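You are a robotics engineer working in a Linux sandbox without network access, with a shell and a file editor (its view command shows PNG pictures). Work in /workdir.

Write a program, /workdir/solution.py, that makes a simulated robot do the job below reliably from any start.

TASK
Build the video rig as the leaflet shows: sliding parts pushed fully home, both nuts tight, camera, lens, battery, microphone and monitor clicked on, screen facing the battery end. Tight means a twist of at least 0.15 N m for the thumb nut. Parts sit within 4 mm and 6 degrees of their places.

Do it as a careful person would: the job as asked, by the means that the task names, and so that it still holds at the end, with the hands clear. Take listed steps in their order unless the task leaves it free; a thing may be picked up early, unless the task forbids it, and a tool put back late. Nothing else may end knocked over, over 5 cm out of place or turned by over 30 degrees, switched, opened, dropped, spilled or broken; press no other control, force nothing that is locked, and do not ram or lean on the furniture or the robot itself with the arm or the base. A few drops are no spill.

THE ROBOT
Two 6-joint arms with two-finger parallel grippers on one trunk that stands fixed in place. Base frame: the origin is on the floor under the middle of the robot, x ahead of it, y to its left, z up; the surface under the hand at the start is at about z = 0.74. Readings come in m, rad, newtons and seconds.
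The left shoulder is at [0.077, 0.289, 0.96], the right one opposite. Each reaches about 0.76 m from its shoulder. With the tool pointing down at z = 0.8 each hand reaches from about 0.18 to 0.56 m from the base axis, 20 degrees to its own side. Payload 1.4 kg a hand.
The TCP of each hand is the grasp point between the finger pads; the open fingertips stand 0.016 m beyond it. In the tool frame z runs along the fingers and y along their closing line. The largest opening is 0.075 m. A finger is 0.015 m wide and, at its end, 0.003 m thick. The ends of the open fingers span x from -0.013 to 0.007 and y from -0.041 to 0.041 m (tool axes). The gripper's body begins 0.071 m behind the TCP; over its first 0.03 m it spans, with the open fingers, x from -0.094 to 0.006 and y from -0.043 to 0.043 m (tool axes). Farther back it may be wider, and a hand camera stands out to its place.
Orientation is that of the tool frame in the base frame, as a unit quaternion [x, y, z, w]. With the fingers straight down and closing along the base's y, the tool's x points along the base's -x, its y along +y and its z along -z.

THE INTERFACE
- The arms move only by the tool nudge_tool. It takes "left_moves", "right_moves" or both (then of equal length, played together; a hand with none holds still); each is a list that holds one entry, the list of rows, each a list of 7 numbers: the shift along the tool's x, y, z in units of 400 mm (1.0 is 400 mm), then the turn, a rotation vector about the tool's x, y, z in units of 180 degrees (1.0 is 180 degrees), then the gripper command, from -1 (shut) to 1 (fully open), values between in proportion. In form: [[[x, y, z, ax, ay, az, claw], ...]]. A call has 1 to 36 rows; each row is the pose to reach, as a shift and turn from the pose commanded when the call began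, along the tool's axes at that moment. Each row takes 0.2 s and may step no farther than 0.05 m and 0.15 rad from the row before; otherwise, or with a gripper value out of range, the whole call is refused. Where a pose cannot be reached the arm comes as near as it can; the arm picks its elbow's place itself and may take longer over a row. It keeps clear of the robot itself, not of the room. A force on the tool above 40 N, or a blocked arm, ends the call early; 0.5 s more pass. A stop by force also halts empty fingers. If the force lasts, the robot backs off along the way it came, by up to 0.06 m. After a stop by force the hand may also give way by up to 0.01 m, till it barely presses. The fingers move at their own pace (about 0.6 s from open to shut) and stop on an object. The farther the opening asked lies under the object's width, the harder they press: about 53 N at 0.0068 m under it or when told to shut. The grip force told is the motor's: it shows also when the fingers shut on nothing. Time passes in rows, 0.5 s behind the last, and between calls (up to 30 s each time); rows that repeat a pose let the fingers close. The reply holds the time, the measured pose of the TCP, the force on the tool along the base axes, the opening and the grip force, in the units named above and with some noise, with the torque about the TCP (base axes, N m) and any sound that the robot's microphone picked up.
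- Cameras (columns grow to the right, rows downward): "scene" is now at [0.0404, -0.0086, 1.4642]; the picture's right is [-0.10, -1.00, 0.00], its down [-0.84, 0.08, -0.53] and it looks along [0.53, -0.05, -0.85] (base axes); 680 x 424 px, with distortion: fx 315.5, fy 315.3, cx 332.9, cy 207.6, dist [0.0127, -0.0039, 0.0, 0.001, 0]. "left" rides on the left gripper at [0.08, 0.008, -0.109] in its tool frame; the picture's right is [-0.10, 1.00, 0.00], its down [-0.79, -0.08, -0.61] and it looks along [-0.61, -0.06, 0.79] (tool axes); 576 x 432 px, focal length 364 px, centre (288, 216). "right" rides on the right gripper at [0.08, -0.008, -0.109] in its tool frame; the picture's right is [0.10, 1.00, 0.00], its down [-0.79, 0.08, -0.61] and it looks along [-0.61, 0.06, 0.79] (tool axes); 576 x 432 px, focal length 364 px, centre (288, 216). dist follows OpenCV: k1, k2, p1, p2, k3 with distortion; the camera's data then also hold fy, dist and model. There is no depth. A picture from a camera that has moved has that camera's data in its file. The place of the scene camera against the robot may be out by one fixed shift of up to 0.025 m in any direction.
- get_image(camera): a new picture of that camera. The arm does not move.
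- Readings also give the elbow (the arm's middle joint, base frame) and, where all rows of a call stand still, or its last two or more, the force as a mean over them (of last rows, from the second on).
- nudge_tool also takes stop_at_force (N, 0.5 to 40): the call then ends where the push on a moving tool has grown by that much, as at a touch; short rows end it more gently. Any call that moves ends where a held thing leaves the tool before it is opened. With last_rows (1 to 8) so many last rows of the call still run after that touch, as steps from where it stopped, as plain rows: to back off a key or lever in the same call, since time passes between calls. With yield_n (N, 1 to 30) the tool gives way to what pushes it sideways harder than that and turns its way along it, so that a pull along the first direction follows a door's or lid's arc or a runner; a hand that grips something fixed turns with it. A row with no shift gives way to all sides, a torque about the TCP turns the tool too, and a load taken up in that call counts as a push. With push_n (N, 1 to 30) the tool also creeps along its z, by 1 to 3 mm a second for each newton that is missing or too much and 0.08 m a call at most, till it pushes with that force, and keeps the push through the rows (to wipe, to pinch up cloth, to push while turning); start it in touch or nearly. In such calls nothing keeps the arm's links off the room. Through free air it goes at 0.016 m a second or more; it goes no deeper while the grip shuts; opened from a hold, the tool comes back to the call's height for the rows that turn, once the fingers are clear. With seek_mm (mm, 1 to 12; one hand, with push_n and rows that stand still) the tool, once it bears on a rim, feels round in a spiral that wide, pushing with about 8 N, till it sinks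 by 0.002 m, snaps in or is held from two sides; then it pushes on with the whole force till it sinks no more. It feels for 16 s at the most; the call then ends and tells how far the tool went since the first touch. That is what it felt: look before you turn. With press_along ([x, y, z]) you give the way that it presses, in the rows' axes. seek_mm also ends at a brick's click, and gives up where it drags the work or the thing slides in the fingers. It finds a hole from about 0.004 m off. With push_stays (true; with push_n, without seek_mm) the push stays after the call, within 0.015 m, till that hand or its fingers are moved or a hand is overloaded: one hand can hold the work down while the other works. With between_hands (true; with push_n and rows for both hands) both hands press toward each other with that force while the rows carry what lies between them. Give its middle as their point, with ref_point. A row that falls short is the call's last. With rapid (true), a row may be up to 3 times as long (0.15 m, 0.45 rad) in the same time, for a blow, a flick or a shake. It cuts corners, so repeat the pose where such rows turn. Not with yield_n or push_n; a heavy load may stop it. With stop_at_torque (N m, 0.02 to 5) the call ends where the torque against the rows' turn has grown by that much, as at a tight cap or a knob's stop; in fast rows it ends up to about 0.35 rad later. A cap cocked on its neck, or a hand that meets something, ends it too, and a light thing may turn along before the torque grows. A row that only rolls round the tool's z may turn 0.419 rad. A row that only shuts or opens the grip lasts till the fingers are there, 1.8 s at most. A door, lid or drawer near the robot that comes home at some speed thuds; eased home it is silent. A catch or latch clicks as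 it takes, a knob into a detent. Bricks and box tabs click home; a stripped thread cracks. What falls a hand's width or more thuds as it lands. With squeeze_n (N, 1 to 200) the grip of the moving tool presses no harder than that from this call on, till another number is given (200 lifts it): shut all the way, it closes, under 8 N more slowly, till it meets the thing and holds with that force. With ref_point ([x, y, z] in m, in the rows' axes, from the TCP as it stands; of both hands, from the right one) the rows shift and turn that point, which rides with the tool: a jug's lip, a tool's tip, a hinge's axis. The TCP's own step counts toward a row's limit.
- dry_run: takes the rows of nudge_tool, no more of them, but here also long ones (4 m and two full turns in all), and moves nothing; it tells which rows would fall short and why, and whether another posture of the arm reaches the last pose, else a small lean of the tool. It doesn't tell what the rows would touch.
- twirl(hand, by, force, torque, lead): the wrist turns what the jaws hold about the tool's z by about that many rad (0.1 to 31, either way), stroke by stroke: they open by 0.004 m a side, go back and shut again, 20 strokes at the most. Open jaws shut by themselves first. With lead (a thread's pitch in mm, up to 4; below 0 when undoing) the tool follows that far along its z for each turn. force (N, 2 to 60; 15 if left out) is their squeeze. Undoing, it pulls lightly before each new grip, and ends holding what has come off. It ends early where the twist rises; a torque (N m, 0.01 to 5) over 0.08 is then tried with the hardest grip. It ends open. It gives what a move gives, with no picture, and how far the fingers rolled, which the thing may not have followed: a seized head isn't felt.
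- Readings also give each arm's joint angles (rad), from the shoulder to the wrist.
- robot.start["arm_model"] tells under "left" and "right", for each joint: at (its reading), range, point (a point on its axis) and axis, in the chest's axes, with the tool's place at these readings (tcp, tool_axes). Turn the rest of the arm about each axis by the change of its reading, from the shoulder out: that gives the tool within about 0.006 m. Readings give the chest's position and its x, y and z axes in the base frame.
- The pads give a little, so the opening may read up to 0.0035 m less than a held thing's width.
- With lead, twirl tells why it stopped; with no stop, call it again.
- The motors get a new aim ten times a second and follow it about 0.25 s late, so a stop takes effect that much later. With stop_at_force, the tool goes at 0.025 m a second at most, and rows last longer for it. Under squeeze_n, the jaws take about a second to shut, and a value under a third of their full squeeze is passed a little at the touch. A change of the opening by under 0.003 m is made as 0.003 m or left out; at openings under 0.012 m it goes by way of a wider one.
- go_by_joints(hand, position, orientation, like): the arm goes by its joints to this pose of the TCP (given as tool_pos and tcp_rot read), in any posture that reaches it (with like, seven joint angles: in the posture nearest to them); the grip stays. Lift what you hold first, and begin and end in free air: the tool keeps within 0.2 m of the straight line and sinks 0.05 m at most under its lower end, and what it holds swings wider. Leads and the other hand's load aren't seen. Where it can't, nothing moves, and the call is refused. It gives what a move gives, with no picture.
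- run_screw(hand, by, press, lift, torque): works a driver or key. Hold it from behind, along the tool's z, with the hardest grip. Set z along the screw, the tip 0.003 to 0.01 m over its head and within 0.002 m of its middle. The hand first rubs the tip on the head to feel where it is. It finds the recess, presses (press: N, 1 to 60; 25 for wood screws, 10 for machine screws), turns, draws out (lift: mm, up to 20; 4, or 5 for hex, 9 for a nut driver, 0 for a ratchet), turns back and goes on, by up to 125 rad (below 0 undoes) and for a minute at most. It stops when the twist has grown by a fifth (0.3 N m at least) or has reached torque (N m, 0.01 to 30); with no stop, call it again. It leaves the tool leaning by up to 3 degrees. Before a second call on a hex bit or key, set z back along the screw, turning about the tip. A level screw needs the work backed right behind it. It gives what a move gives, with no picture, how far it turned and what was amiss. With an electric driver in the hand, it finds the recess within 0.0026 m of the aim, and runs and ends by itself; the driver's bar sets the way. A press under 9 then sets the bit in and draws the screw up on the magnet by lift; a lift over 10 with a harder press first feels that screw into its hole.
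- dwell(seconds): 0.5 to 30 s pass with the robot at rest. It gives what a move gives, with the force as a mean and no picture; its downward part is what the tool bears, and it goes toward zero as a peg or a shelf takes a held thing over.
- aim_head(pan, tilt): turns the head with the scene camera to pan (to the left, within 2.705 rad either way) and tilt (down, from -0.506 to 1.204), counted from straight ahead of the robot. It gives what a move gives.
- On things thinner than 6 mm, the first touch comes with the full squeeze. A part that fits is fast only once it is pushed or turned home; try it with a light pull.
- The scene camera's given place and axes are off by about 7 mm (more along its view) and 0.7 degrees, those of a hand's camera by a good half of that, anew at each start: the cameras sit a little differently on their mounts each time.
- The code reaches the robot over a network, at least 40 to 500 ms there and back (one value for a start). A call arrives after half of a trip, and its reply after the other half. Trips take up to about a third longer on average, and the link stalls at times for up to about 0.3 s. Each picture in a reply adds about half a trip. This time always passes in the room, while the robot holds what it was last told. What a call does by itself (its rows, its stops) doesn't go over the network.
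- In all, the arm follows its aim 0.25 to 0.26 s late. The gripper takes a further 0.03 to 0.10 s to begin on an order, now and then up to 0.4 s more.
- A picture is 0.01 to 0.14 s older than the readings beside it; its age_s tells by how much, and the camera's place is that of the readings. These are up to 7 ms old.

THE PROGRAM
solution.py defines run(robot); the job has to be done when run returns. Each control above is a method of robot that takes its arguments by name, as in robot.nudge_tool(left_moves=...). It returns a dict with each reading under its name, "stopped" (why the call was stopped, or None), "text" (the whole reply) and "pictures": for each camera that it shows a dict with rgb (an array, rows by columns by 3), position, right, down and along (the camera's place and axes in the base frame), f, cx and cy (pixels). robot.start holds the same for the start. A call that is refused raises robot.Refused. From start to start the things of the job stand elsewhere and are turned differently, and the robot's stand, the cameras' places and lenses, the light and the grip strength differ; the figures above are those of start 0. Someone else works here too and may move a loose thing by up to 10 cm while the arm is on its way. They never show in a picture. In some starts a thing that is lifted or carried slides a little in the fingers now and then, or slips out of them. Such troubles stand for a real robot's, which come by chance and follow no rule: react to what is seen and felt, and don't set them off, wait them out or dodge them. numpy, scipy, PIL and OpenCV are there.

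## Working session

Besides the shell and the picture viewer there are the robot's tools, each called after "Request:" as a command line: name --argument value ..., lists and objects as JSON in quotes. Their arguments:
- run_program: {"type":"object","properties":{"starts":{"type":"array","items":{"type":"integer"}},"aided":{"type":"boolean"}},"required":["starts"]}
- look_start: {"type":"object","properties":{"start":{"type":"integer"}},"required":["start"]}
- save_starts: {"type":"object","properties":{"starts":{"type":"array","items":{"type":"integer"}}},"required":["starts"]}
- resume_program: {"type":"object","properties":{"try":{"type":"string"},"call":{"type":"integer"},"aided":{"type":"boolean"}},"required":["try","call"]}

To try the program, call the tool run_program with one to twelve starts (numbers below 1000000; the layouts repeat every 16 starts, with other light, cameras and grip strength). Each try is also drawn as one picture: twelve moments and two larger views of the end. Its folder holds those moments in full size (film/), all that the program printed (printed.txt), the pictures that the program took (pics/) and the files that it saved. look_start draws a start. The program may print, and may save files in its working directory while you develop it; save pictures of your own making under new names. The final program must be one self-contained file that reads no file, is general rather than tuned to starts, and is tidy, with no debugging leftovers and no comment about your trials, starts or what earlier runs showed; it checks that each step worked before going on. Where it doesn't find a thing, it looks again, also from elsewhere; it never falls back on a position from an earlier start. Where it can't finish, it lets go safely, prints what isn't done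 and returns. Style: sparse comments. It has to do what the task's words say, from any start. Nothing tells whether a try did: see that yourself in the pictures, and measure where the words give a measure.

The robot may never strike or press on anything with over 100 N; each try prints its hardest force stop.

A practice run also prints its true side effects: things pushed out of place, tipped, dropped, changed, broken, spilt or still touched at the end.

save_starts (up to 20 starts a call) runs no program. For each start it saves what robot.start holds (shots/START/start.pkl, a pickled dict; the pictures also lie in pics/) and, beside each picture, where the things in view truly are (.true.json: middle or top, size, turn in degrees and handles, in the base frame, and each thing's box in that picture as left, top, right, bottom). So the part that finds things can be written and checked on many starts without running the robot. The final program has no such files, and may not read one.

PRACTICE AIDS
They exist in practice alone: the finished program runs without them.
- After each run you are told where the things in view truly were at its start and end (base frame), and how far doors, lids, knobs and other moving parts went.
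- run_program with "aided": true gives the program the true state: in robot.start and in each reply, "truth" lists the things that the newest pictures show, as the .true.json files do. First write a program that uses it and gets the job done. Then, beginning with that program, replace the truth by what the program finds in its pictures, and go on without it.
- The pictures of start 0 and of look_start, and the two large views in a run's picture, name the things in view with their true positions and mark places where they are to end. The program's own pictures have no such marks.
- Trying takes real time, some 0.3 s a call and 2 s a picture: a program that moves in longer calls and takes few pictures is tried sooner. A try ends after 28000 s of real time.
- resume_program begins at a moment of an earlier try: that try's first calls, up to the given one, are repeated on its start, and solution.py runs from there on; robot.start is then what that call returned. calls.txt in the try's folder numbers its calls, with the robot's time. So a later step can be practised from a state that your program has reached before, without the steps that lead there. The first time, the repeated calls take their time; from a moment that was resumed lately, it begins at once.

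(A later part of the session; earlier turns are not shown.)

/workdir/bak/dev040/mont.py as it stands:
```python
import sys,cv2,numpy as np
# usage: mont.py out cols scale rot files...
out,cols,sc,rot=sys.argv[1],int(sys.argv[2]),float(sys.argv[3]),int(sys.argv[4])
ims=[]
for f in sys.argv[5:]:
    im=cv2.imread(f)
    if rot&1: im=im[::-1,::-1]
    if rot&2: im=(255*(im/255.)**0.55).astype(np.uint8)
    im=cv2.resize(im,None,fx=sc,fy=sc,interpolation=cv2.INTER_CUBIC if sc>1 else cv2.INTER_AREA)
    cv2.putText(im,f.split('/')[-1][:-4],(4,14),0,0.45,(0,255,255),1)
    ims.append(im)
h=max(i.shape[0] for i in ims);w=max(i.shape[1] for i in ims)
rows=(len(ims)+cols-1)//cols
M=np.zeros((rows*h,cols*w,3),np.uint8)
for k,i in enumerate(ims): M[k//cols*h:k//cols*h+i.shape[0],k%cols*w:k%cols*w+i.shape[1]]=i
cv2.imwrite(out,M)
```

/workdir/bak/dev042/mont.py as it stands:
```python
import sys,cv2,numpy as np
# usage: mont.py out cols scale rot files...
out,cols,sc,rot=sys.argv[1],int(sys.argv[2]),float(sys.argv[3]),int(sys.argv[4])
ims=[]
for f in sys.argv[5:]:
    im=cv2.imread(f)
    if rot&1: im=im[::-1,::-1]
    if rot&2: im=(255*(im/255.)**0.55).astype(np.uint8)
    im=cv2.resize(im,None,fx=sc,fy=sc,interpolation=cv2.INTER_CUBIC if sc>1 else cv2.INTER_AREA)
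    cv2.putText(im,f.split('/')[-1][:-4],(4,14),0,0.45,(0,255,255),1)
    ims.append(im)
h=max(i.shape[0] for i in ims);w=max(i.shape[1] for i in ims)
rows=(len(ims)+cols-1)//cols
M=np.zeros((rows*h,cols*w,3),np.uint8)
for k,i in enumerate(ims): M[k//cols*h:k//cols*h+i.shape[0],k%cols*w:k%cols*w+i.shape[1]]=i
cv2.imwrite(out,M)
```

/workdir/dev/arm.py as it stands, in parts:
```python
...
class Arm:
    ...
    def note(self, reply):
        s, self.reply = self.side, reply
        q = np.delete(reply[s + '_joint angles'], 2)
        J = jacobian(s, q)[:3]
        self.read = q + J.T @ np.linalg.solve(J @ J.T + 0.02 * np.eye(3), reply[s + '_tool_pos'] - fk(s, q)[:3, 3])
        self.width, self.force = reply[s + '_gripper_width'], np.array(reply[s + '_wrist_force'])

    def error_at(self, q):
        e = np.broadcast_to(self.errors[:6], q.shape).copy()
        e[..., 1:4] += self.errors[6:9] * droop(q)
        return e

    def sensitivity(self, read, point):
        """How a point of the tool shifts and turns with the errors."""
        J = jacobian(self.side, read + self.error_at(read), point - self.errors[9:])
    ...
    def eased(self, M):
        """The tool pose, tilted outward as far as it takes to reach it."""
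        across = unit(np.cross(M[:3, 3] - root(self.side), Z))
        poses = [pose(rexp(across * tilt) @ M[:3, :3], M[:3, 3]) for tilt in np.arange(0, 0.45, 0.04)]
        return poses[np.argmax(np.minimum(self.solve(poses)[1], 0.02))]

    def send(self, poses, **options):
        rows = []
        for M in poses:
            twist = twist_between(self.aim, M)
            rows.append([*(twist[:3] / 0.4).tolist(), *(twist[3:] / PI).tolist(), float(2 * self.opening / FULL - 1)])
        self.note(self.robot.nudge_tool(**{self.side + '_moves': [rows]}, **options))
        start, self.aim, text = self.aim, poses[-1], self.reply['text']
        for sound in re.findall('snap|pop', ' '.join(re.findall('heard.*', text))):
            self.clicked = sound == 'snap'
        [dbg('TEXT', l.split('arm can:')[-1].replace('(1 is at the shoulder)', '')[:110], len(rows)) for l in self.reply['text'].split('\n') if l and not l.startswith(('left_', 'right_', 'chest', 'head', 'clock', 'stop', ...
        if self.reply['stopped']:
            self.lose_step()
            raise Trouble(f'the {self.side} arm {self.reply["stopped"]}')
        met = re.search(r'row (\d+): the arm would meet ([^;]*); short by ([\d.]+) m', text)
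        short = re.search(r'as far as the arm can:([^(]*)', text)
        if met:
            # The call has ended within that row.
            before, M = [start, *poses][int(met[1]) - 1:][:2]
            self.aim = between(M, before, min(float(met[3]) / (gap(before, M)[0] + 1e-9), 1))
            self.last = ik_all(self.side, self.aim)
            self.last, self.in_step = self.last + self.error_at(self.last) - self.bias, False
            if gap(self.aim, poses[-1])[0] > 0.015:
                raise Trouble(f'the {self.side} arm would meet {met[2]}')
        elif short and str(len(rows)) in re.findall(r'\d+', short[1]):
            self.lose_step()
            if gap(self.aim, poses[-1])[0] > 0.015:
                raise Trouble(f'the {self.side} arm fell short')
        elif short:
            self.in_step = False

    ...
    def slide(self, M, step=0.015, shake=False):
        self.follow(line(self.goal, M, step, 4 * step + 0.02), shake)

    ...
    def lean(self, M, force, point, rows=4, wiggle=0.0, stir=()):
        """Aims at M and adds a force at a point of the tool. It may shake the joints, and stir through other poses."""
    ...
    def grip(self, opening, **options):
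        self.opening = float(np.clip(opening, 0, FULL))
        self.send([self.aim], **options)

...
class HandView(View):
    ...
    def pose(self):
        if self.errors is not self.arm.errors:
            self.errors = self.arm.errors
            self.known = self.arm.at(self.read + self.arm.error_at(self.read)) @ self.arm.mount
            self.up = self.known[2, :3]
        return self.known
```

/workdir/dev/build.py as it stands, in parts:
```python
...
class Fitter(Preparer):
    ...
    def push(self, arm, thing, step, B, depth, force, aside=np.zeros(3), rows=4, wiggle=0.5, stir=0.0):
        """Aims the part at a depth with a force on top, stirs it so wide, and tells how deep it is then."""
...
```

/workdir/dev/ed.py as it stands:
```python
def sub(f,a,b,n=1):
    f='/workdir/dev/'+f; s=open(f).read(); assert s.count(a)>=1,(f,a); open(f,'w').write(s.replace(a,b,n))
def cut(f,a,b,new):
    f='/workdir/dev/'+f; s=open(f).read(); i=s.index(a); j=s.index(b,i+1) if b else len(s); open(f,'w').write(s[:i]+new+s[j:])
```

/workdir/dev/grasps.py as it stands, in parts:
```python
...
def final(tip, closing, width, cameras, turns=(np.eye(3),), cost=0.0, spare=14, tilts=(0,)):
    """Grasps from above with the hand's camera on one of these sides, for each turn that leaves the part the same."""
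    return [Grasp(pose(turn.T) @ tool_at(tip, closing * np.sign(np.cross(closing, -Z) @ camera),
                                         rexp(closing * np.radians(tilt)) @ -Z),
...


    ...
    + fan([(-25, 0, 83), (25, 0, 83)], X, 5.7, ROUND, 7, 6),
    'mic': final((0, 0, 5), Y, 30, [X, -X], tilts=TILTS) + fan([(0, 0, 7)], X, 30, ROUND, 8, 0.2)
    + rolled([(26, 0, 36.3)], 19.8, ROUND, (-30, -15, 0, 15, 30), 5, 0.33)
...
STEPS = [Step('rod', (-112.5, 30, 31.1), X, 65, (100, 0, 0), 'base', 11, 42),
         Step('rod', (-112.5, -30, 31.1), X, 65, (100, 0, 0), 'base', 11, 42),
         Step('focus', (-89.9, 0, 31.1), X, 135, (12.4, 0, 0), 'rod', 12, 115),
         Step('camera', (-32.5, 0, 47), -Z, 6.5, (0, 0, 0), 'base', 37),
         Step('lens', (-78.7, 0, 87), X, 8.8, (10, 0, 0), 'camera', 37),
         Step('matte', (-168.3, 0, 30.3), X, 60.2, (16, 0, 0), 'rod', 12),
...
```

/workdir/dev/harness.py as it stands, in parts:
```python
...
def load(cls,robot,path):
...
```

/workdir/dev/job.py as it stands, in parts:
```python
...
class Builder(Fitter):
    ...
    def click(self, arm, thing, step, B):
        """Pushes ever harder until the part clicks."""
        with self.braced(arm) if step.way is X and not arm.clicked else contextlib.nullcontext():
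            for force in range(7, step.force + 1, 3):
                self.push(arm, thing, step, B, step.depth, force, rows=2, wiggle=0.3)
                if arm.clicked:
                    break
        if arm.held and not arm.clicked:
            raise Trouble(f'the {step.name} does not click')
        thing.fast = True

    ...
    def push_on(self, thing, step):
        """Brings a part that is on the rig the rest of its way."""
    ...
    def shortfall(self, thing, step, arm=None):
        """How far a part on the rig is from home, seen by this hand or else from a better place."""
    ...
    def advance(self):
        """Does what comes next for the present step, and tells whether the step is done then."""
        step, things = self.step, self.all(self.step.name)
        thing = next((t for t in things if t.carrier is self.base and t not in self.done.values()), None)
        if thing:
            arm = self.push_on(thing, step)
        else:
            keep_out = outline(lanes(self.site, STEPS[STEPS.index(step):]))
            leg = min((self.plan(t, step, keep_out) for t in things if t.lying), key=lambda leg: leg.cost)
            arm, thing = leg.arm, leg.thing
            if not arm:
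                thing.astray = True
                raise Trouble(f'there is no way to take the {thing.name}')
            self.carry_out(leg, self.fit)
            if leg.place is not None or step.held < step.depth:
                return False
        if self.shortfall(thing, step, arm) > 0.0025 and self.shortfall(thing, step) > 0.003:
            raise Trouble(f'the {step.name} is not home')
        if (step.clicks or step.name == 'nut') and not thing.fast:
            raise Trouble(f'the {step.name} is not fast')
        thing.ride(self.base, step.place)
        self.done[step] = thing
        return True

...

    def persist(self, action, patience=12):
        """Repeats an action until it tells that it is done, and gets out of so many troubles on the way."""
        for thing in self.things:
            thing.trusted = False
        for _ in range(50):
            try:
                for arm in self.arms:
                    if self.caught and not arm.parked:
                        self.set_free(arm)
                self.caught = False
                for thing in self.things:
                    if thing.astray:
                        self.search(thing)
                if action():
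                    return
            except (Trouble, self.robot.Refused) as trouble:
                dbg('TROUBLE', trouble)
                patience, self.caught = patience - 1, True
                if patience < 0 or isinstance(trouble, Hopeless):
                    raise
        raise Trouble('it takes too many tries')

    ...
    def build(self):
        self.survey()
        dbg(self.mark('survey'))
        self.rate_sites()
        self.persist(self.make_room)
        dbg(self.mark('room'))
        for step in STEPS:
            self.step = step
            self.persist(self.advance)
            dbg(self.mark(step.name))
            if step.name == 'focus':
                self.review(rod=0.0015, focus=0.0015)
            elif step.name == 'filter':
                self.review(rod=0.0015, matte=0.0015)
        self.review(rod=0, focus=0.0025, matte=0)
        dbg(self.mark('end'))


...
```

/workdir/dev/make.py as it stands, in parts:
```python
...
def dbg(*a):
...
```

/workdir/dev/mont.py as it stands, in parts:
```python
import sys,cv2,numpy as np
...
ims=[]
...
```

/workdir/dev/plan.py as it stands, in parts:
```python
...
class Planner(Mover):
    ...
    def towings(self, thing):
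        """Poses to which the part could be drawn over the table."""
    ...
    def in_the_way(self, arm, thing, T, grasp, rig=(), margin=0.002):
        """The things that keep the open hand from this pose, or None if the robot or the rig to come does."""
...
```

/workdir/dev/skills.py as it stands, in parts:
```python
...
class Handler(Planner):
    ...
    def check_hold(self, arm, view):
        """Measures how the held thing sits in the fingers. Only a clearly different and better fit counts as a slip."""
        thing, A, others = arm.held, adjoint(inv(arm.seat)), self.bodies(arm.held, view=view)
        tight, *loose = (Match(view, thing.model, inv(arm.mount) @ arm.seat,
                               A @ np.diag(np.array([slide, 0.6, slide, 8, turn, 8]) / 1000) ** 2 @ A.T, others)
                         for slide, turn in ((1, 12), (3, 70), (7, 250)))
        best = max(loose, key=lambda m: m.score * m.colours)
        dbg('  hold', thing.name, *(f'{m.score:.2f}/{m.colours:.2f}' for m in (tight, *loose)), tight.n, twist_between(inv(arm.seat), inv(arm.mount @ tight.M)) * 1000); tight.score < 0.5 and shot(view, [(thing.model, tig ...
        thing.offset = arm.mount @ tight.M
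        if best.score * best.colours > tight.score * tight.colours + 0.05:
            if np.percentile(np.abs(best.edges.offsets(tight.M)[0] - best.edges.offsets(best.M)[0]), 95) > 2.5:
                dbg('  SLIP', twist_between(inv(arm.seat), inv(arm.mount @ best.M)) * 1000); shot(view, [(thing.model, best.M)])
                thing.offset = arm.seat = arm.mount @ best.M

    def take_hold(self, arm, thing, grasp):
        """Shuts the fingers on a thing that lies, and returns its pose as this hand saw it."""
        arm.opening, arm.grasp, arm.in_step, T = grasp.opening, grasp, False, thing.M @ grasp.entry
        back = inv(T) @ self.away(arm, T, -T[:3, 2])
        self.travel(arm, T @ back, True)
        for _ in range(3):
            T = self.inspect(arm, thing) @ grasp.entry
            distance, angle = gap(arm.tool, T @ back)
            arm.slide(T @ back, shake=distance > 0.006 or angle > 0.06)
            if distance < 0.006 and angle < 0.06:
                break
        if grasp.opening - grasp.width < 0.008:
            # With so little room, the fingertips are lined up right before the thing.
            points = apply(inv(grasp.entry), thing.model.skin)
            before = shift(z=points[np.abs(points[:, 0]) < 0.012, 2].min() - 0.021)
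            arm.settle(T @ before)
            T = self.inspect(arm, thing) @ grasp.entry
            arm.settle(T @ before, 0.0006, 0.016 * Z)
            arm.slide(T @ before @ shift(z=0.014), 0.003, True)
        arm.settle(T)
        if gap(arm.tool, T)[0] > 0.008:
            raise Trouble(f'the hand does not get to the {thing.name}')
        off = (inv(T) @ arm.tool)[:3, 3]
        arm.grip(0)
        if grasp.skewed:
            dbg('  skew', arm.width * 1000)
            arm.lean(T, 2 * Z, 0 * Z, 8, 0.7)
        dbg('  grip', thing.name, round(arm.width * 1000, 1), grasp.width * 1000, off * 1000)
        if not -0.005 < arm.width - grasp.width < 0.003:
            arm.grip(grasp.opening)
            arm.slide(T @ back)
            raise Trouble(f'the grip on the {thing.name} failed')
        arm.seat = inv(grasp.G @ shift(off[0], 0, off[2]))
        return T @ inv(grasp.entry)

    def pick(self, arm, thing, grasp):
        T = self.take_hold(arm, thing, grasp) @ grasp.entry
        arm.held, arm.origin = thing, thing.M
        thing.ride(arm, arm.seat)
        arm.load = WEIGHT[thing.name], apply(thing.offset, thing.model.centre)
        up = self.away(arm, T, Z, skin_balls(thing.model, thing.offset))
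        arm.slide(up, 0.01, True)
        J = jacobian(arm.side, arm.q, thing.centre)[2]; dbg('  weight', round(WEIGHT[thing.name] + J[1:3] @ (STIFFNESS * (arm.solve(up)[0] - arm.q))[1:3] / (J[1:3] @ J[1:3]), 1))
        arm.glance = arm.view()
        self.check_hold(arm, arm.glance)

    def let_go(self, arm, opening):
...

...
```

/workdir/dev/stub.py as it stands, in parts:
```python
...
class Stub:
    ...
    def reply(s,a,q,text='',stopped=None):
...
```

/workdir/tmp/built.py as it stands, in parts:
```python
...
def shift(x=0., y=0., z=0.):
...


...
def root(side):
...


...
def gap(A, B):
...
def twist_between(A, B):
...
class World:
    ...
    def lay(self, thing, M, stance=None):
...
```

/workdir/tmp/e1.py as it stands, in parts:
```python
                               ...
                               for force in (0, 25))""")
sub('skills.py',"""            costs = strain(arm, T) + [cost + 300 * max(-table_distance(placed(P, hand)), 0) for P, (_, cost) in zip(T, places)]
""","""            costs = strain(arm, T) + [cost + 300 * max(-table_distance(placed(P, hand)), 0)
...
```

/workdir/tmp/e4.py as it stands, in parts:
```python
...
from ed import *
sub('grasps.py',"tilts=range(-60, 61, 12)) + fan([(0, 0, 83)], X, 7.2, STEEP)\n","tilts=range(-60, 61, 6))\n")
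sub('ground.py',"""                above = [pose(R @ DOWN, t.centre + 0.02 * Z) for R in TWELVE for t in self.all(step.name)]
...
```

```bash
cd /workdir/runs/043_start89 && awk '$1>=909 && $1<=942' log.txt | cut -c1-130 | grep -v "ov"; awk '$1>=1196 && $1<=1210' ../040_start77/log.txt | cut -c1-130; python ../../dev/mont.py /workdir/tmp/m.png 2 0.7 1 ov069.jpg ov071.jpg ov072.jpg $(ls ov*.jpg | tail -1)
```

```text
909   rig 0.61 0.89 476 [-6.2 -0.5  0.  -2.6 18.8  0.5] 1
909   fitted nut 0.76 0.84 1.00 depth 9.3 of 8.8 [-0.4  0.2 -0.5 -1.5 -3.5 -0. ]
909 DONE 2415.7 nut
909 mic right 3.0 [ 475.6 -245.6  750.3] 34
913   see mic 0.60 0.83 [-0.6 -3.4  3.5 -3.5  2.5  0.9] []
916   grip mic 18.9 19.8 [-1.1 -0.9 -0.5]
917   weight 1.8
918   hold mic 0.74/0.93 0.74/0.93 0.74/0.93 259 [-0.2 -0.2  0.7  2.9 -5.  -0.8]
921   hold mic 0.81/0.95 0.81/0.95 0.81/0.95 258 [ -0.1  -0.1   0.7   4.7 -11.3   6.2]
924   down [  1.5   2.   -5.1  11.6 -15.7  -7. ]
928   see mic 0.61 0.82 [-3.8  0.6 -1.7  8.8  6.3 14.3] []
928 mic right 0.2 False 17
932   see mic 0.71 1.00 [ -1.7   4.5  -6.8   7.5 -29.   -4.2] []
934   see mic 0.70 1.00 [  3.4   1.   -8.3   7.2 -29.6   0.3] []
940   grip mic 29.4 30.0 [ 1.4 -0.9  2. ]
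941   weight -0.6
942   hold mic 0.76/0.61 0.76/0.61 0.76/0.61 201 [ 0.7  0.   1.4  3.7 19.8 26.2]
1198   push 0.2 2.3 [ 0.   0.4 -4.3] [ 1.5  7.7 -4.7] [3.9 0.5 0.9]
1199   push 5.0 3 [ 0.   0.5 -7.1] [ 3.   5.8 -7.3] [-2.4 -0.  -2.9]
1200   push 8.8 7 [ 0.1  0.2 -9.3] [ 1.1  5.8 -7.1] [-4.4  0.2  5.6]
1201   push 8.8 10 [ 0.1  0.2 -9.7] [-0.6  6.1 -7.6] [0.1 0.1 9.5]
1202   push 8.8 13 [  0.2   0.6 -10. ] [-1.   5.4 -6.3] [ 3.5 -0.6 11.1]
1203 TEXT heard: snap 4
1203   push 8.8 16 [  0.5   1.  -11. ] [ 0.9  3.6 -6.1] [ 0.1  1.6 13. ]
1204 TEXT heard: pop 6
1204   push 8.8 0 [ 0.3  1.4 -9.5] [-3.2  4.1 -5.4] [-3.6 -0.8 -1.4]
1206 TEXT heard: snap 1
1208   rig 0.55 0.84 416 [ 0.   1.9  3.1  0.4 -5.4  3.1] 1
1208   fitted mic 0.69 0.95 1.00 depth 9.0 of 8.8 [ 1.9  0.1 -0.1 -0.6 31.6 -8.9]
1208     [ov91]
1208 DONE mic real 5098 cpu 133 mem 327 sim 3100
1208 monitor right 3.4 [499. 211. 782.] 34
```

View /workdir/tmp/m.png

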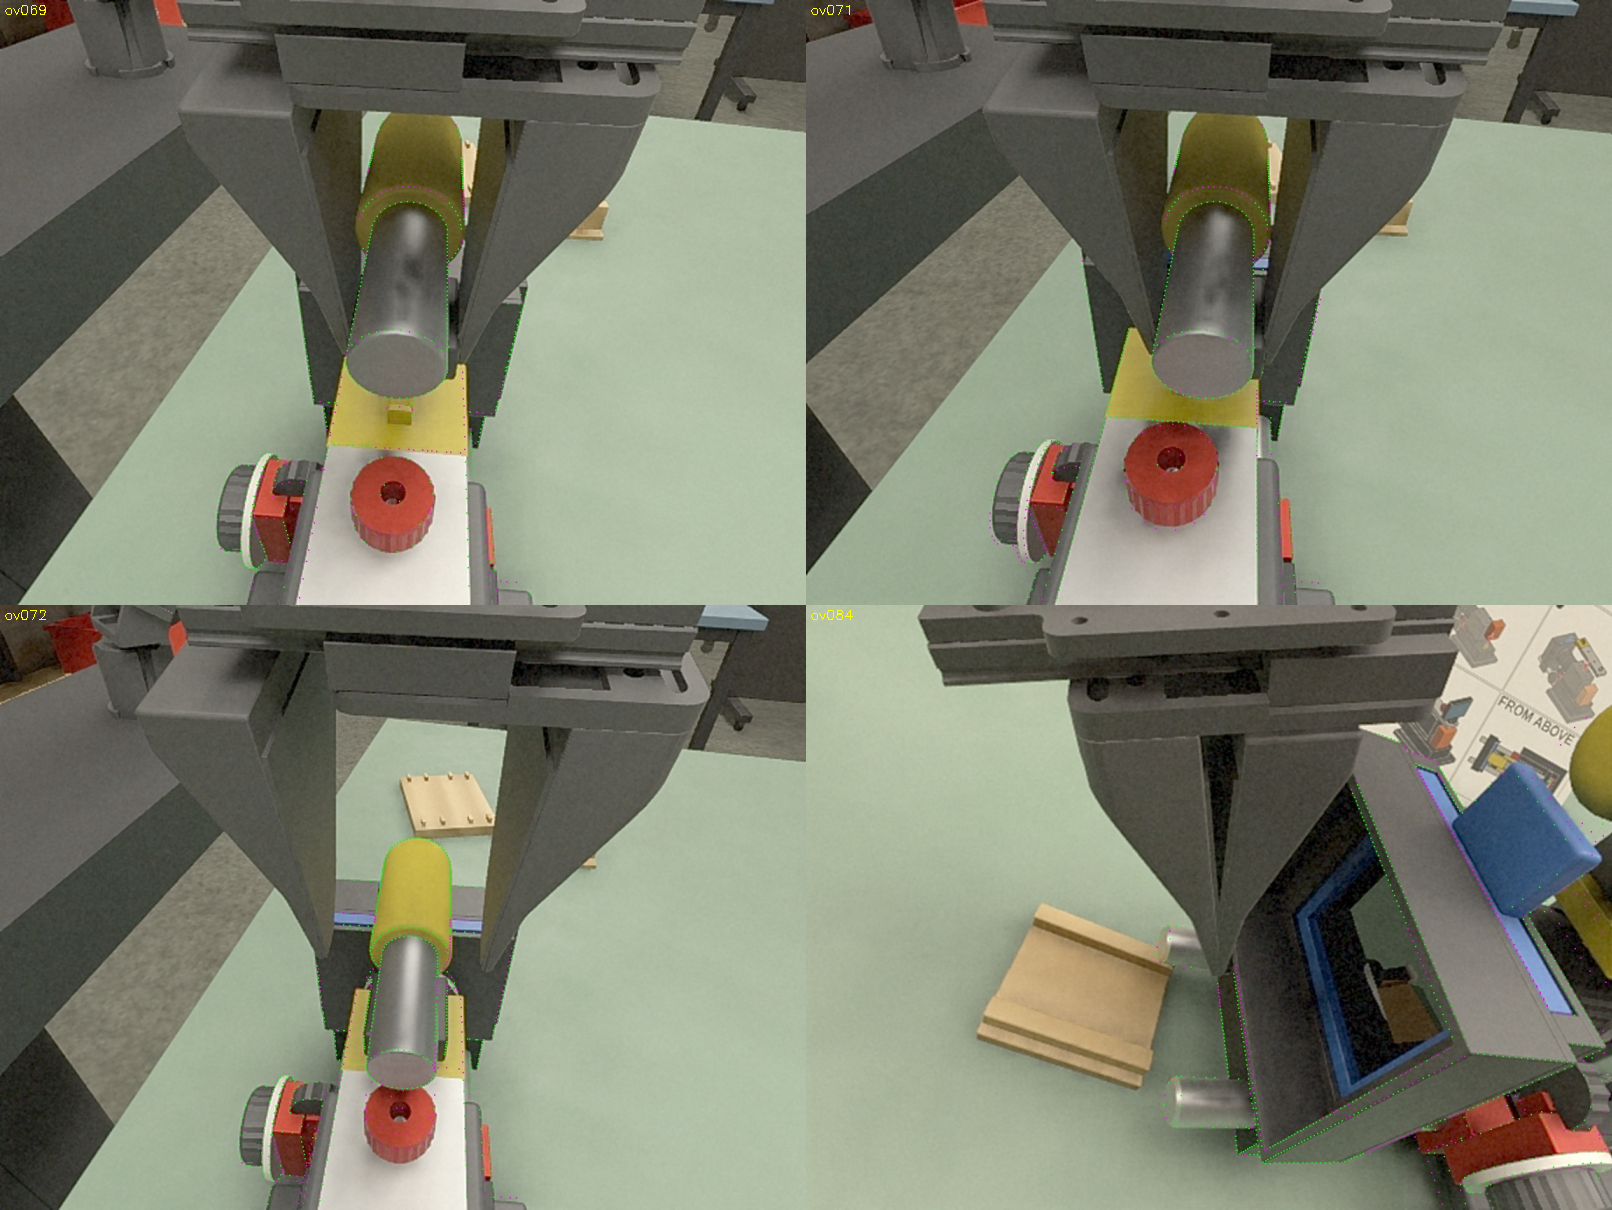

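```bash
cd /workdir/runs && awk '$1>=388 && $1<=480' 043_start89/log.txt | cut -c1-130 | grep -v "\[ov\|hold\|weight"; echo; awk '$1>=476 && $1<=560' 043_start91/log.txt | cut -c1-130 | grep -v "\[ov\|hold\|weight"; grep -h -A1 "skew" 04*/log.txt | cut -c1-100 | paste - - - | head -30; sed -n '/matte/,+8p' ../dev/models.py | head -24
```

```text
391   see matte 0.72 0.99 [ 1.9 -4.  -2.6 -8.3  2.4  0. ] [-0.074]
394   skew 46.1
395   grip matte 46.1 40.0 [-0.6  0.  -0.2]
397 TROUBLE the grip on the matte failed
398 matte left 4.5 [419. 550. 753.] 45
402   see matte 0.46 0.73 [-4.3  4.7 -1.  -2.   4.9 54.8] [-0.092]
404   see matte 0.47 0.73 [-4.6  6.2 -0.8 -0.4  7.8 51.7] [-0.084]
410   skew 44.2
411   grip matte 44.2 40.0 [ 1.4 -2.1  1.6]
413 TROUBLE the grip on the matte failed
414 matte left 4.8 [419. 550. 753.] 30
417   see matte 0.16 0.79 [ -4.8  -1.3   0.7  12.1  10.8 340.6] [-0.052]
417 TROUBLE the matte is not where it was
424   found matte [724.1 369.6 794.5] was [700.8 371.9 794.5] [0. 0. 1.]
424 matte left 6.0 [419. 550. 753.] 45
427   see matte 0.42 0.68 [-0.7 -0.8 -0.4  1.2  7.3  8.2] [-0.093]
432   skew 43.5
433   grip matte 43.5 40.0 [-1.4  0.1  0.4]
435 TROUBLE the grip on the matte failed
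436 matte left 7.5 [419. 550. 753.] 45
439   see matte 0.40 0.72 [-13.8   5.9  -0.6   0.5   6.6 390.4] [-0.043]
441   see matte 0.43 0.68 [-1.2 -0.5 -0.1  5.4 10.7  4.4] [-0.044]
442 TROUBLE the left arm cannot reach
443 matte left 1.7 [419. 550. 753.] 45
446   see matte 0.46 0.93 [ 0.7  2.1 -0.8 -6.1  8.5 -8.2] [-0.031]
448   see matte 0.43 0.85 [ 0.2 -0.5 -1.2 -9.2  5.2 -5.4] [-0.042]
452   grip matte 39.0 40.0 [ 0.4 -0.2  0.3]
459   down [-0.  -2.6  1.8 -4.5  2.  -2.7]
463   see matte 0.37 0.88 [ 1.7 -0.3  2.8 12.8  1.8 -7.6] [-0.034]
463 matte left 0.0 False 0
466   see matte 0.58 1.00 [-3.2  1.9  0.1  9.9  3.3 -0.4] [-0.149]
469   grip matte 39.4 40.0 [0.6 0.4 0.6]
473   rig 0.62 0.82 582 [  0.1   0.9  -1.8 -23.9  14.7   5.6] 1
473   host 0.88 230 [-0.4 -0.4  0.2  0.6 -1.3  2.7]
476   host 0.89 203 [ 0.  -0.5 -0.2 -0.2 -0.8  1. ]
478   push 5.0 3 [ 4.1 -8.7 -1.4] [-3.6 -0.5 -3.3] [-5.  -1.7 -2.1]
479   push -5.0 0 [-5.4 -8.8 -3.1] [-6.8  8.3 -1.4] [ 2.6  3.2 -1.6]

478   see matte 0.74 1.00 [ 2.3 -0.9 -4.3 -2.  -4.7  1.8] [-0.023]
482   skew 45.5
483   grip matte 45.5 40.0 [-0.4  0.1  0.3]
485 TROUBLE the grip on the matte failed
486 matte left 4.3 [344. 475. 753.] 0
490   see matte 0.66 1.00 [ 0.8 -1.1 -3.4 -7.4 -2.1 -5.3] [-0.085]
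493   skew 45.5
494   grip matte 45.5 40.0 [-0.  -0.8  0. ]
496 TROUBLE the grip on the matte failed
497 matte left 4.3 [419. 295. 753.] 15
501   see matte 0.75 0.94 [-1.4 -6.1 -2.8 -5.8 -1.3 21.7] [-0.001]
503   see matte 0.75 0.91 [-1.3 -4.7 -2.7 -6.3 -0.9 18.2] [-0.022]
507   skew 45.3
508   grip matte 45.3 40.0 [ 0.5  0.3 -0.1]
510 TROUBLE the grip on the matte failed
511 matte left 4.3 [344. 475. 753.] 15
515   see matte 0.71 1.00 [ -3.3  -6.6  -1.8  -6.3   3.5 -79.5] [-0.077]
517   see matte 0.68 1.00 [ -2.7  -7.3  -1.3  -7.3   2.9 -77.8] [-0.093]
519   see matte 0.68 1.00 [ -2.2  -8.4  -1.5  -6.5   3.2 -74.7] [-0.098]
524   skew 45.8
525   grip matte 45.8 40.0 [-0.6 -0.8  1. ]
527 TROUBLE the grip on the matte failed
528 matte left 3.7 [374. 235. 753.] 45
532   see matte 0.31 0.66 [   0.9    6.9    1.7   13.     6.  -175.8] [-0.051]
534   see matte 0.51 0.80 [  -3.1   -7.    -1.6   -3.2    1.5 -113.4] [-0.085]
536   see matte 0.49 0.70 [  -3.5   -6.1   -1.8   -3.4   -2.4 -109. ] [-0.092]
539   skew 39.6
540   grip matte 39.6 40.0 [-0.5  0.2 -0.3]
548   down [-2.5  3.  -1.  12.8  9.3  0. ]
552   see matte 0.82 0.68 [-1.1  0.4 -1.   3.3  9.1  1. ] [-0.062]
552 matte left 0.2 False 12
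556   see matte 0.80 0.97 [ 1.4  1.5 -0.8  7.5  5.1 -5.2] [-0.129]
559   grip matte 39.6 40.0 [0.7 0.4 0.1]
206   skew 24.8	207   grip focus 24.8 24.8 [ 0.1  0.2 -1.2]	--
212   skew 24.6	213   grip focus 24.6 24.8 [-0.1  0.   0. ]	--
394   skew 46.1	395   grip matte 46.1 40.0 [-0.6  0.  -0.2]	--
410   skew 44.2	411   grip matte 44.2 40.0 [ 1.4 -2.1  1.6]	--
432   skew 43.5	433   grip matte 43.5 40.0 [-1.4  0.1  0.4]	--
482   skew 45.5	483   grip matte 45.5 40.0 [-0.4  0.1  0.3]	--
493   skew 45.5	494   grip matte 45.5 40.0 [-0.  -0.8  0. ]	--
507   skew 45.3	508   grip matte 45.3 40.0 [ 0.5  0.3 -0.1]	--
524   skew 45.8	525   grip matte 45.8 40.0 [-0.6 -0.8  1. ]	--
539   skew 39.6	540   grip matte 39.6 40.0 [-0.5  0.2 -0.3]	
    'matte': [box(pm(16), pm(43), (-13, 16.5), 'black'), box((-24, 4), pm(52), (16.5, 96), 'dark'),
              box((4, 16), pm(48), (16.5, 96), 'dark'), decal(2, 96, 1, (8.6, 0), (9, 82.5), 'hole'),
              decal(0, 16, 1, (0, 55), 38.5, 'open'), decal(0, -24, -1, (0, 56.2), (99, 75), 'black'),
              *rod_holes(-16, -1, 0), *rod_holes(16, 1, 0)],
    'filter': [box(pm(3.5), pm(40), (0, 79), 'blue'), box(pm(3.6), pm(16), (79, 101), 'blue', 1.2),
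               decal(0, 3.5, 1, (0, 39.5), (64, 62), 'tint'), decal(0, -3.5, -1, (0, 39.5), (64, 62), 'tint')],
    'plate': [box((-48, 86), pm(22), (0, 8.7), 'white'), box((-86, -48), pm(22), (0, 8.7), 'yellow'),
              box((-78, -58), pm(4.1), (8.7, 17.5), 'yellow', 1), box((62, 74), pm(6), (8.7, 17.5), 'black', 1),
              decal(2, 8.7, 1, (-25, 0), 7.3, 'hole'), decal(2, 8.7, 1, (25, 0), 7.3, 'hole')],
```

```bash
cd /workdir/dev && cat > /workdir/tmp/e6.py <<'EOF'
import sys; sys.path.insert(0,'/workdir/dev')
from ed import *
sub('skills.py',"""        if grasp.skewed:
            dbg('  skew', arm.width * 1000)
            arm.lean(T, 2 * Z, 0 * Z, 8, 0.7)
""","")
sub('skills.py',"""        if not -0.005 < arm.width - grasp.width < 0.003:
            arm.grip(grasp.opening)
""","""        if not -0.005 < arm.width - grasp.width < 0.003:
            if grasp.skewed and arm.width > grasp.width:
                T = self.draw_nearer(arm, thing, T)
            self.let_go(arm, grasp.opening)
""")
sub('skills.py','''    def pick(self, arm, thing, grasp):
''','''    def draw_nearer(self, arm, thing, T):
        """Draws a thing that is wedged askew in the fingers toward the arm, and returns the new tool pose."""
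        toward = root(arm.side) - thing.centre
        for way in sorted(((M - thing.M)[:3, 3] for M, _ in self.towings(thing)), key=lambda way: -way @ toward):
            if way @ toward > 0 and self.in_the_way(arm, thing, shift(*way) @ T, arm.grasp) == []:
                self.lay(thing, shift(*way) @ thing.M)
                arm.slide(shift(*way) @ T, 0.005, True)
                dbg('  drawn', way * 1000, arm.width * 1000, twist_between(arm.goal, arm.tool) * 1000)
                break
        return arm.goal

    def pick(self, arm, thing, grasp):
''')
sub('grasps.py',"'mic': final((0, 0, 5), Y","'mic': final((0, 0, 6), Y")
sub('arm.py',"""        for sound in re.findall('snap|pop', ' '.join(re.findall('heard.*', text))):
            self.clicked = sound == 'snap'
""","")
sub('arm.py',"""np.array(reply[s + '_wrist_force'])
""","""np.array(reply[s + '_wrist_force'])
        for sound in re.findall('snap|pop', ' '.join(re.findall('heard.*', reply['text']))):
            self.popped |= sound == 'pop' and not self.clicked
            self.sound = sound

    @property
    def clicked(self):
        return self.sound == 'snap'
""")
EOF
python /workdir/tmp/e6.py; grep -n "clicked" *.py; sed -n 8,28p arm.py; python -c "
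import pickle; s=pickle.load(open('/workdir/shots/80/start.pkl','rb')); print(s.keys(), repr(s.get('text'))[:100])"; grep -n "'mic'" -A4 models.py | head; cd ../runs; awk '$1>=706 && $1<=732' 043_start84/log.txt | cut -c1-130 | grep -v "\[ov\|hold\|weight"; echo;  awk '$1>=398 && $1<=430' 043_start86/log.txt | cut -c1-130 | grep -v "\[ov\|hold\|weight"; echo;  awk '$1>=50 && $1<=90' 043_start87/log.txt | cut -c1-130 | grep -v "\[ov\|hold\|weight"; echo;  awk '$1>=605 && $1<=645' 043_start88/log.txt | cut -c1-130 | grep -v "\[ov\|weight"
```

```text
arm.py:52:        self.parked = self.busy = self.clicked = False
arm.py:66:            self.popped |= sound == 'pop' and not self.clicked
arm.py:70:    def clicked(self):
harness.py:33:    for a in w.arms: a.robot=w.robot; a.clicked=False
job.py:61:        with self.braced(arm) if step.way is X and not arm.clicked else contextlib.nullcontext():
job.py:64:                if arm.clicked:
job.py:66:        if arm.held and not arm.clicked:
job.py:152:        arm.clicked = False
job.py:163:        thing, step, arm.clicked = arm.held, self.step, False
job.py:175:            if not arm.clicked and self.push(arm, thing, step, B, -0.012, -2, rows=int(depth / 0.003) + 6) < safe:
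job.py:178:            thing.fast = arm.clicked or step.clicks and depth > step.depth - 0.002
FULL, FLEX = 0.075, 0.0003
Q_LOW = np.maximum(Q_MIN, [-9, -9, FORE_BEND + 0.08, -9, -9, -9])
# An arm differs from its readings by six joint offsets, three shares of the droop and a shift as a whole.
USUAL_ERRORS = np.array([0, -8, 0, 0, 0, 0, 1, 0, 0, 0, 0, 0]) / 1000
ERROR_SPREAD = np.array([6, 9, 7, 50, 35, 40, 0.6, 0.8, 1, 15, 10, 8]) / 1000


class Trouble(Exception):
    pass


class Hopeless(Trouble):
    """A trouble that another try would not mend."""


class Missing(Trouble):
    """A thing is not where it was thought to be, and has to be looked for."""

    def __init__(self, thing):
        super().__init__(f'the {thing.name} is not where it was')
        thing.astray = True
dict_keys(['stopped', 'text', 'clock', 'left_tool_pos', 'left_tcp_rot', 'left_wrist_force', 'left_moment', 'left_gripper_width', 'left_gripper_force', 'left_joint angles', 'left_elbow', 'right_tool_pos', 'right_tcp_rot', 'right_wrist_force', 'right_moment', 'right_gripper_width', 'right_gripper_force', 'right_joint angles', 'right_elbow', 'chest position', 'chest axes', 'pictures', 'arm_model']) 'clock: 0.0\nleft_tool_pos: [0.3057, 0.1184, 0.9735]\nleft_tcp_rot: [0.003, 1.0, 0.003, -0.015]\nlef
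32:    'mic': [box(pm(15), pm(15), (0, 14), 'dark', 1.5), box(pm(8), pm(5.5), (14, 28), 'dark'),
33-            cyl(0, (-3.2, 42.3), (0, 36.3), 19.8, 'steel'), cyl(0, (-60.7, -3.2), (0, 36.3), 28.8, 'yellow', 3),
34-            decal(2, 0, -1, (0, 0), (20.7, 8.7), 'hole')],
35-    'monitor': [box(pm(15), pm(15), (0, 14), 'dark', 1.5), box(pm(8), pm(42), (14, 68), 'dark', 1.5),
36-                decal(0, 8, 1, (0, 41), (76, 46), 'screen'), decal(2, 0, -1, (0, 0), (12.6, 12.6), 'hole')],
709   rig 0.59 0.88 548 [  3.4  -3.9   1.7   4.    1.7 -10.6] 1
709   fitted nut 0.62 0.79 1.00 depth 9.4 of 8.8 [-0.2  1.  -0.6 -3.3 -0.3  0. ]
709 DONE 1796.5 nut
709 nut left 1.1 [235. -65. 740.] 15
712   see nut 0.76 1.00 [-0.3  0.4 -0.1  4.9 -3.9 -0. ] []
715   grip nut 0.0 22.0 [ 0.3  0.4 -0.2]
717 TROUBLE the grip on the nut failed
718 nut right 1.1 [ 310. -350.  740.] 15
722   see nut 0.00 1.00 [-0.3  0.9 -0.   0.7  0.3 -0. ] []
722 TROUBLE the nut is not where it was
730   found nut [232.7 -60.4 748. ] was [225.1  38.5 748. ] [0. 0. 1.]
730 nut right 0.0 False 0

399   see camera 0.65 1.00 [ 1.   3.9 -3.7 11.  11.  -5.1] [-0.049]
404   see camera 0.68 1.00 [ 0.8  3.9 -2.1 10.4  6.3 -5.4] [-0.057]
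413 TROUBLE the hand does not get to the camera
414 camera left 4.2 [445.9 550.9 785. ] 45
417   see camera 0.68 1.00 [ 1.3  3.9 -1.3  9.4 -5.7 -4.6] [-0.054]
419   see camera 0.65 1.00 [ 0.3  3.2 -0.9  8.2 -6.3 -4.3] [-0.052]
422   see camera 0.67 1.00 [ 0.3  2.9  0.1  9.4 -6.9 -3.9] [-0.049]
429   grip camera 69.8 70.0 [-0.7  0.1 -1.1]

50   drag [ 2.3 -0.3 -0.6] [-2.7  7.5 -4.9 14.  12.7  9. ] 12.1
51   drag [ 1.9  0.8 -0.6] [ -1.5   6.9  -5.1  18.9   8.6 -13.7] 12.1
52   drag [ 1.6  1.8 -0.6] [ -0.2   5.6  -5.9  18.1   7.4 -26.8] 12.1
53   drag [ 1.6  2.7 -0.7] [  1.1   4.4  -7.   16.9   5.3 -36.1] 12.1
54   drag [ 1.8  3.3 -0.8] [  1.2   4.8  -7.4  14.9   4.9 -13.8] 12.1
55   drag [ 2.   4.1 -0.9] [  1.2   4.5  -7.2  14.4   5.1 -14.4] 12.1
56   drag [ 2.1  4.7 -0.9] [ 1.5  4.2 -7.8 12.8  5.2 -7.7] 12.1
57   drag [ 2.4  5.4 -0.9] [ 2.1  3.7 -7.2 11.5  4.2 -6.7] 12.1
58   drag [ 2.7  5.9 -1. ] [ 2.5  3.5 -7.2 11.5  4.8 -4. ] 12.1
59   drag [ 3.   6.5 -1. ] [ 1.9  2.2 -7.5  7.8  8.8  5.4] 12.1
63   see base 0.75 0.92 [-0.5 -0.9  4.1  4.5  6.1  9.4] []
63 site 8.8 inf [398. -29.  -4.] [420. -40. -50.] ['camera']
63 camera right 4.2 [ 371.7 -480.4  785. ] 30
66   see camera 0.51 0.99 [ 0.4 -1.2 -3.3  4.9  7.4 26.6] [0.0]
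67 TROUBLE the right arm cannot reach
68 site 8.8 inf [398. -29.  -4.] [420. -40. -50.] ['camera']
68 camera right 5.8 [ 371.7 -480.4  785. ] 30
71   see camera 0.50 0.99 [ 1.5 -1.6 -2.8  5.6  6.2 28.4] [0.0]
72 TROUBLE the right arm cannot reach
73 site 7.6 inf [398. -29.  -4.] [420. -40. -50.] []
76   see base 0.76 0.91 [ 0.4  0.9  2.7  6.8  3.  -1.1] []
81   grip base 12.1 10.6 [ 0.  -0.1 -0.8]
83   drag [ 2.7 -1.7 -0.8] [-0.8  5.7 -4.1 14.8  9.4 30.4] 12.1
84   drag [ 2.6 -0.9 -0.7] [-0.2  6.3 -4.2 14.7  4.8  7. ] 12.1
85   drag [ 2.6  0.1 -0.7] [-0.3  5.8 -5.8 16.5  5.7 -7. ] 12.1
86   drag [ 2.5  0.9 -0.7] [  0.6   5.1  -5.9  17.1   3.3 -23.1] 12.1
87   drag [ 2.6  1.7 -0.7] [  1.1   2.6  -5.9  15.6   5.5 -36.8] 12.1
88   drag [ 2.8  2.1 -0.9] [  1.8   1.3  -6.9  11.3   4.4 -31.8] 12.5
89   drag [ 3.1  2.3 -0.9] [  1.8   1.9  -7.2  11.    5.  -15.6] 12.5

608   rig 0.71 0.68 384 [ -2.9   4.4   2.4   6.3 -11.6   5.4] 1
608   fitted plate 0.72 0.76 0.89 depth 16.5 of 17.5 [ 1.  -1.2  1.   1.7 20.7 -5. ]
608 DONE 1294.2 plate
608 nut left 0.0 False 0
612   see nut 0.61 1.00 [-1.8 -1.3 -0.8  0.   0.9  0.1] []
615   grip nut 20.3 22.0 [ 0.7 -0.3  0.5]
617   hold nut 0.59/0.87 0.62/0.87 0.62/0.87 49 [ 0.7  0.4 -0.3 -0.7 -0.2 -0.2]
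619   hold nut 0.46/0.84 0.49/0.86 0.58/0.81 48 [ 0.7  0.3 -0.2 -0.7  1.  -0.1]
619   SLIP [ -6.   -0.6   8.2   0.2 450.2   0.2]
619   rig 0.65 0.90 552 [ 4.   2.5  0.7  5.9  0.7 -1.8] 1
619   host 0.67 394 [ 0.7  0.7  0.2 -5.8  3.4  0.4]
619 TROUBLE the left arm cannot reach
622   hold nut 0.36/0.83 0.46/0.83 0.45/0.82 45 [ 0.3  0.1  0.1 -1.7 10.9 -0.7]
624   hold nut 0.39/0.85 0.45/0.84 0.54/0.84 44 [ 0.3  0.3  0.  -1.  10.4 -0.3]
627   down [ 0.7  2.3  7.6 15.  -6.8  2.4]
631   see nut 0.78 1.00 [ 0.3  3.4  0.   2.5 -0.4 -0.1] []
631 nut left 0.0 False 0
634   see nut 0.57 1.00 [-1.7 -0.1 -1.2  4.7  1.   0.5] []
638   grip nut 20.3 22.0 [0.6 0.9 0.6]
640   hold nut 0.68/0.85 0.68/0.85 0.68/0.84 49 [ 0.7  0.3 -0.2 -0.9 -4.7 -0.1]
642   hold nut 0.51/0.85 0.53/0.86 0.58/0.82 49 [ 0.7  0.3 -0.2 -0.7 -1.2 -0.1]
642   rig 0.65 0.91 560 [-1.   1.1  0.5  5.7  0.1 -1.4] 1
642   host 0.66 389 [ 0.3  0.9  1.  -6.8  1.6  0.9]
```

```bash
cd /workdir/dev && export OMP_NUM_THREADS=1 OPENBLAS_NUM_THREADS=1 && cat > /workdir/tmp/e7.py <<'EOF'
import sys; sys.path.insert(0,'/workdir/dev')
from ed import *
sub('skills.py',"""            distance, angle = gap(arm.tool, T @ back)
            arm.slide(T @ back, shake=distance > 0.006 or angle > 0.06)
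""","""            distance, angle = gap(arm.tool, arm.eased(T @ back))
            arm.slide(arm.eased(T @ back), shake=distance > 0.006 or angle > 0.06)
""")
sub('skills.py',"""            arm.slide(T @ back)
            raise""","""            arm.slide(arm.eased(T @ back))
            raise""")
sub('skills.py',"""        tight, *loose = (""","""        leeways = ((1, 12), (3, 30), (7, 30)) if thing.name == 'nut' else ((1, 12), (3, 70), (7, 250))
        tight, *loose = (""")
sub('skills.py',"for slide, turn in ((1, 12), (3, 70), (7, 250)))","for slide, turn in leeways)")
sub('arm.py',"self.parked = self.busy = self.clicked = False","self.parked = self.busy = self.popped = False\n        self.sound = None")
sub('harness.py',"; a.clicked=False","")
sub('job.py',"""                self.push(arm, thing, step, B, step.depth, force, rows=2, wiggle=0.3)
                if arm.clicked:
                    break
""","""                self.push(arm, thing, step, B, step.depth, force, rows=2, wiggle=0.3)
                if arm.clicked:
                    break
            if arm.clicked and step.way is not X:
                self.push(arm, thing, step, B, step.depth, max(force + 4, 16), rows=2, wiggle=0.3)
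""")
sub('job.py','''"""Pushes ever harder until the part clicks."""''','''"""Pushes ever harder until the part clicks, and a little more."""''')
sub('job.py',"""        arm.clicked = False
""","""        arm.sound = None
""")
sub('job.py',"thing, step, arm.clicked = arm.held, self.step, False","thing, step, arm.sound = arm.held, self.step, None")
sub('job.py',"""        if self.shortfall(thing, step, arm) > 0.0025 and""","""        thing.fast, arm.sound = thing.fast and arm.sound != 'pop', None
        if self.shortfall(thing, step, arm) > 0.0025 and""")
sub('job.py','''    def persist(self, action, patience=12):
''','''    def refasten(self):
        """After a pop: presses on the parts that had clicked, until one clicks again."""
        steps = [step for step in STEPS[::-1] if step.clicks and step in self.done]
        for arm in self.arms:
            arm.popped = False
        for step in steps:
            self.step = step
            with contextlib.suppress(Trouble, self.robot.Refused):
                return self.persist(lambda: self.push_on(self.done[step], step).clicked, 0)
        self.unsure.update(steps)

    def persist(self, action, patience=12):
''')
sub('job.py',"""            if step.name == 'focus':
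""","""            if any(arm.popped for arm in self.arms):
                self.refasten()
            if step.name == 'focus':
""")
EOF
python /workdir/tmp/e7.py; sed -n 44,58p arm.py; sed -n 15,36p build.py | cut -c1-170; sed -n 66,116p build.py | cut -c1-170;
```

```text
    """One arm. Poses and joint angles are the true ones, as far as the calibration knows them."""

    def __init__(self, robot, side):
        self.robot, self.side = robot, side
        self.errors = USUAL_ERRORS
        self.bias, self.opening, self.load, self.held, self.blocks = np.zeros(6), FULL, None, None, {}
        self.note(robot.start)
        self.lose_step()
        self.parked = self.busy = self.popped = False
        self.sound = None
        picture = robot.start['pictures'][side]
        self.mount = inv(self.aim) @ picture_pose(picture)
        J = self.sensitivity(self.read, self.aim[:3, 3])[:3] / [[0.002], [0.005], [0.002]]
        # Whatever the joints' errors, the fingertips read within some millimetres of their true place.
        self.tip_firmness = J.T @ J

class Fitter(Preparer):
    """Looks at the rig, and gets a held part into its seat there."""

    def rig(self, *without):
        return rig_model(tuple(step for step in STEPS if step in self.done and step not in without))

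    def beside_rig(self, view):
        return self.bodies(*(t for t in self.things if self.base in (t, t.carrier)), view=view)

    def find(self, thing, views, last=None):
        """With parts on it, the base is looked for as the rig, and only around its last spot."""
        if thing is not self.base or not self.done:
            return super().find(thing, views, last)
        model, matches = self.rig(), []
        for view, (x, y, yaw) in itertools.product(views[-3:], RNG.normal(size=(30, 3)) * [0.04, 0.04, 0.2]):
            M = inv(view.pose) @ last.M @ pose(rz(yaw), (x, y, 0))
            matches.append(Match(view, model, M, doubt(view, model, M, 0.012, 0.1), self.bodies(view=view)))
        best = max(matches, key=lambda m: m.quality * min(m.shown, 0.6))
        if best.quality * min(best.shown, 0.6) > 0.16:
            self.lay(thing, best.place)
        return thing.known
        _, arm, q = min(found, key=lambda f: f[0])
        dbg('  overlook', arm.side, round(np.sqrt(_) * 1000, 2), len(found))
        arm.opening = 0
        self.travel(arm, arm.at(q), True)
        return arm

    def see_rig(self, view, model, parts=()):
        """The rig's match in this view, or None. The parts are on the rig, but not in its model."""
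        M = inv(view.pose) @ self.base.M
        others, matches = [(t.model, M @ t.offset) for t in parts] + self.beside_rig(view), []
        for slide, spin in ((0.003, 0.025), (0.012, 0.1)):
            matches.append(Match(view, model, M, doubt(view, model, M, slide, spin), others))
            if matches[-1].score > 0.45:
                break
        match = max(matches, key=lambda m: m.score - 0.08 * matches.index(m))
        dbg('  rig', f'{match.score:.2f} {match.colours:.2f}', match.n, twist_between(M, match.M) * 1000, len(matches)); parts or shot(view, [(model, match.M)] + others)
        if match.score < 0.28 or match.colours < 0.5:
            return None
        if np.trace(match.cov[3:, 3:]) < 0.015 ** 2:
            self.lay(self.base, match.place)
            self.base.carrier.add(match)
            adjust(self.arms, self.spots)
            self.site = self.base.M
        return match

    def see_host(self, view, step, B):
        """The rig's pose as the part that takes the new one shows it, given that it is close to B."""
        host, rest = (rig_model(tuple(s for s in self.done if (s.name == step.host) == k), (step.host == 'base') == k)
                      for k in (True, False))
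        M, A = inv(view.pose) @ B, adjoint(shift(*step.mouth))
        others = [(rest, M)] * bool(rest) + self.beside_rig(view)
        fit = Fit(view, host, M, A @ spread(0.001, 0.004) @ A.T, others)
        dbg('  host', f'{fit.score:.2f}', fit.n, twist_between(M @ shift(*step.mouth), fit.M @ shift(*step.mouth)) * 1000); shot(view, [(host, fit.M)] + others)
        return view.pose @ fit.M

    def see_fitted(self, arm, thing, step):
        """Measures how deep a part sits on the rig. Returns the rig's pose as this hand sees it, or None."""
        view, model = arm.view(), self.rig(step)
        rig = self.see_rig(view, model, [thing])
        M = rig.M if rig else inv(view.pose) @ self.base.M
        A, way = adjoint(inv(thing.offset)), np.r_[step.way, 0, 0, 0] * (0.01 if step.depth > 0.03 else 0.005)
        cov = rig.cov if rig else doubt(view, model, M, 0.003, 0.02)
        cov = A @ cov @ A.T + spread(0.0007, 0.008) + np.outer(way, way)
        part = Match(view, thing.model, M @ thing.offset, cov, [(model, M)] + self.beside_rig(view))
        twist = twist_between(M @ thing.offset, part.M)
        depth = self.depth(thing, step, self.base.M) + np.linalg.norm(way) * way @ np.linalg.solve(cov, twist)
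        dbg('  fitted', step.name, f'{part.score:.2f} {part.colours:.2f} {part.shown:.2f} depth {depth * 1000:.1f} of {step.depth * 1000}', twist * 1000); shot(view, [(mo
        if part.score * part.colours < 0.25:
            return None
        thing.ride(self.base, step.at(min(depth, step.depth + 0.002)))
        return part.place @ inv(thing.offset)
```

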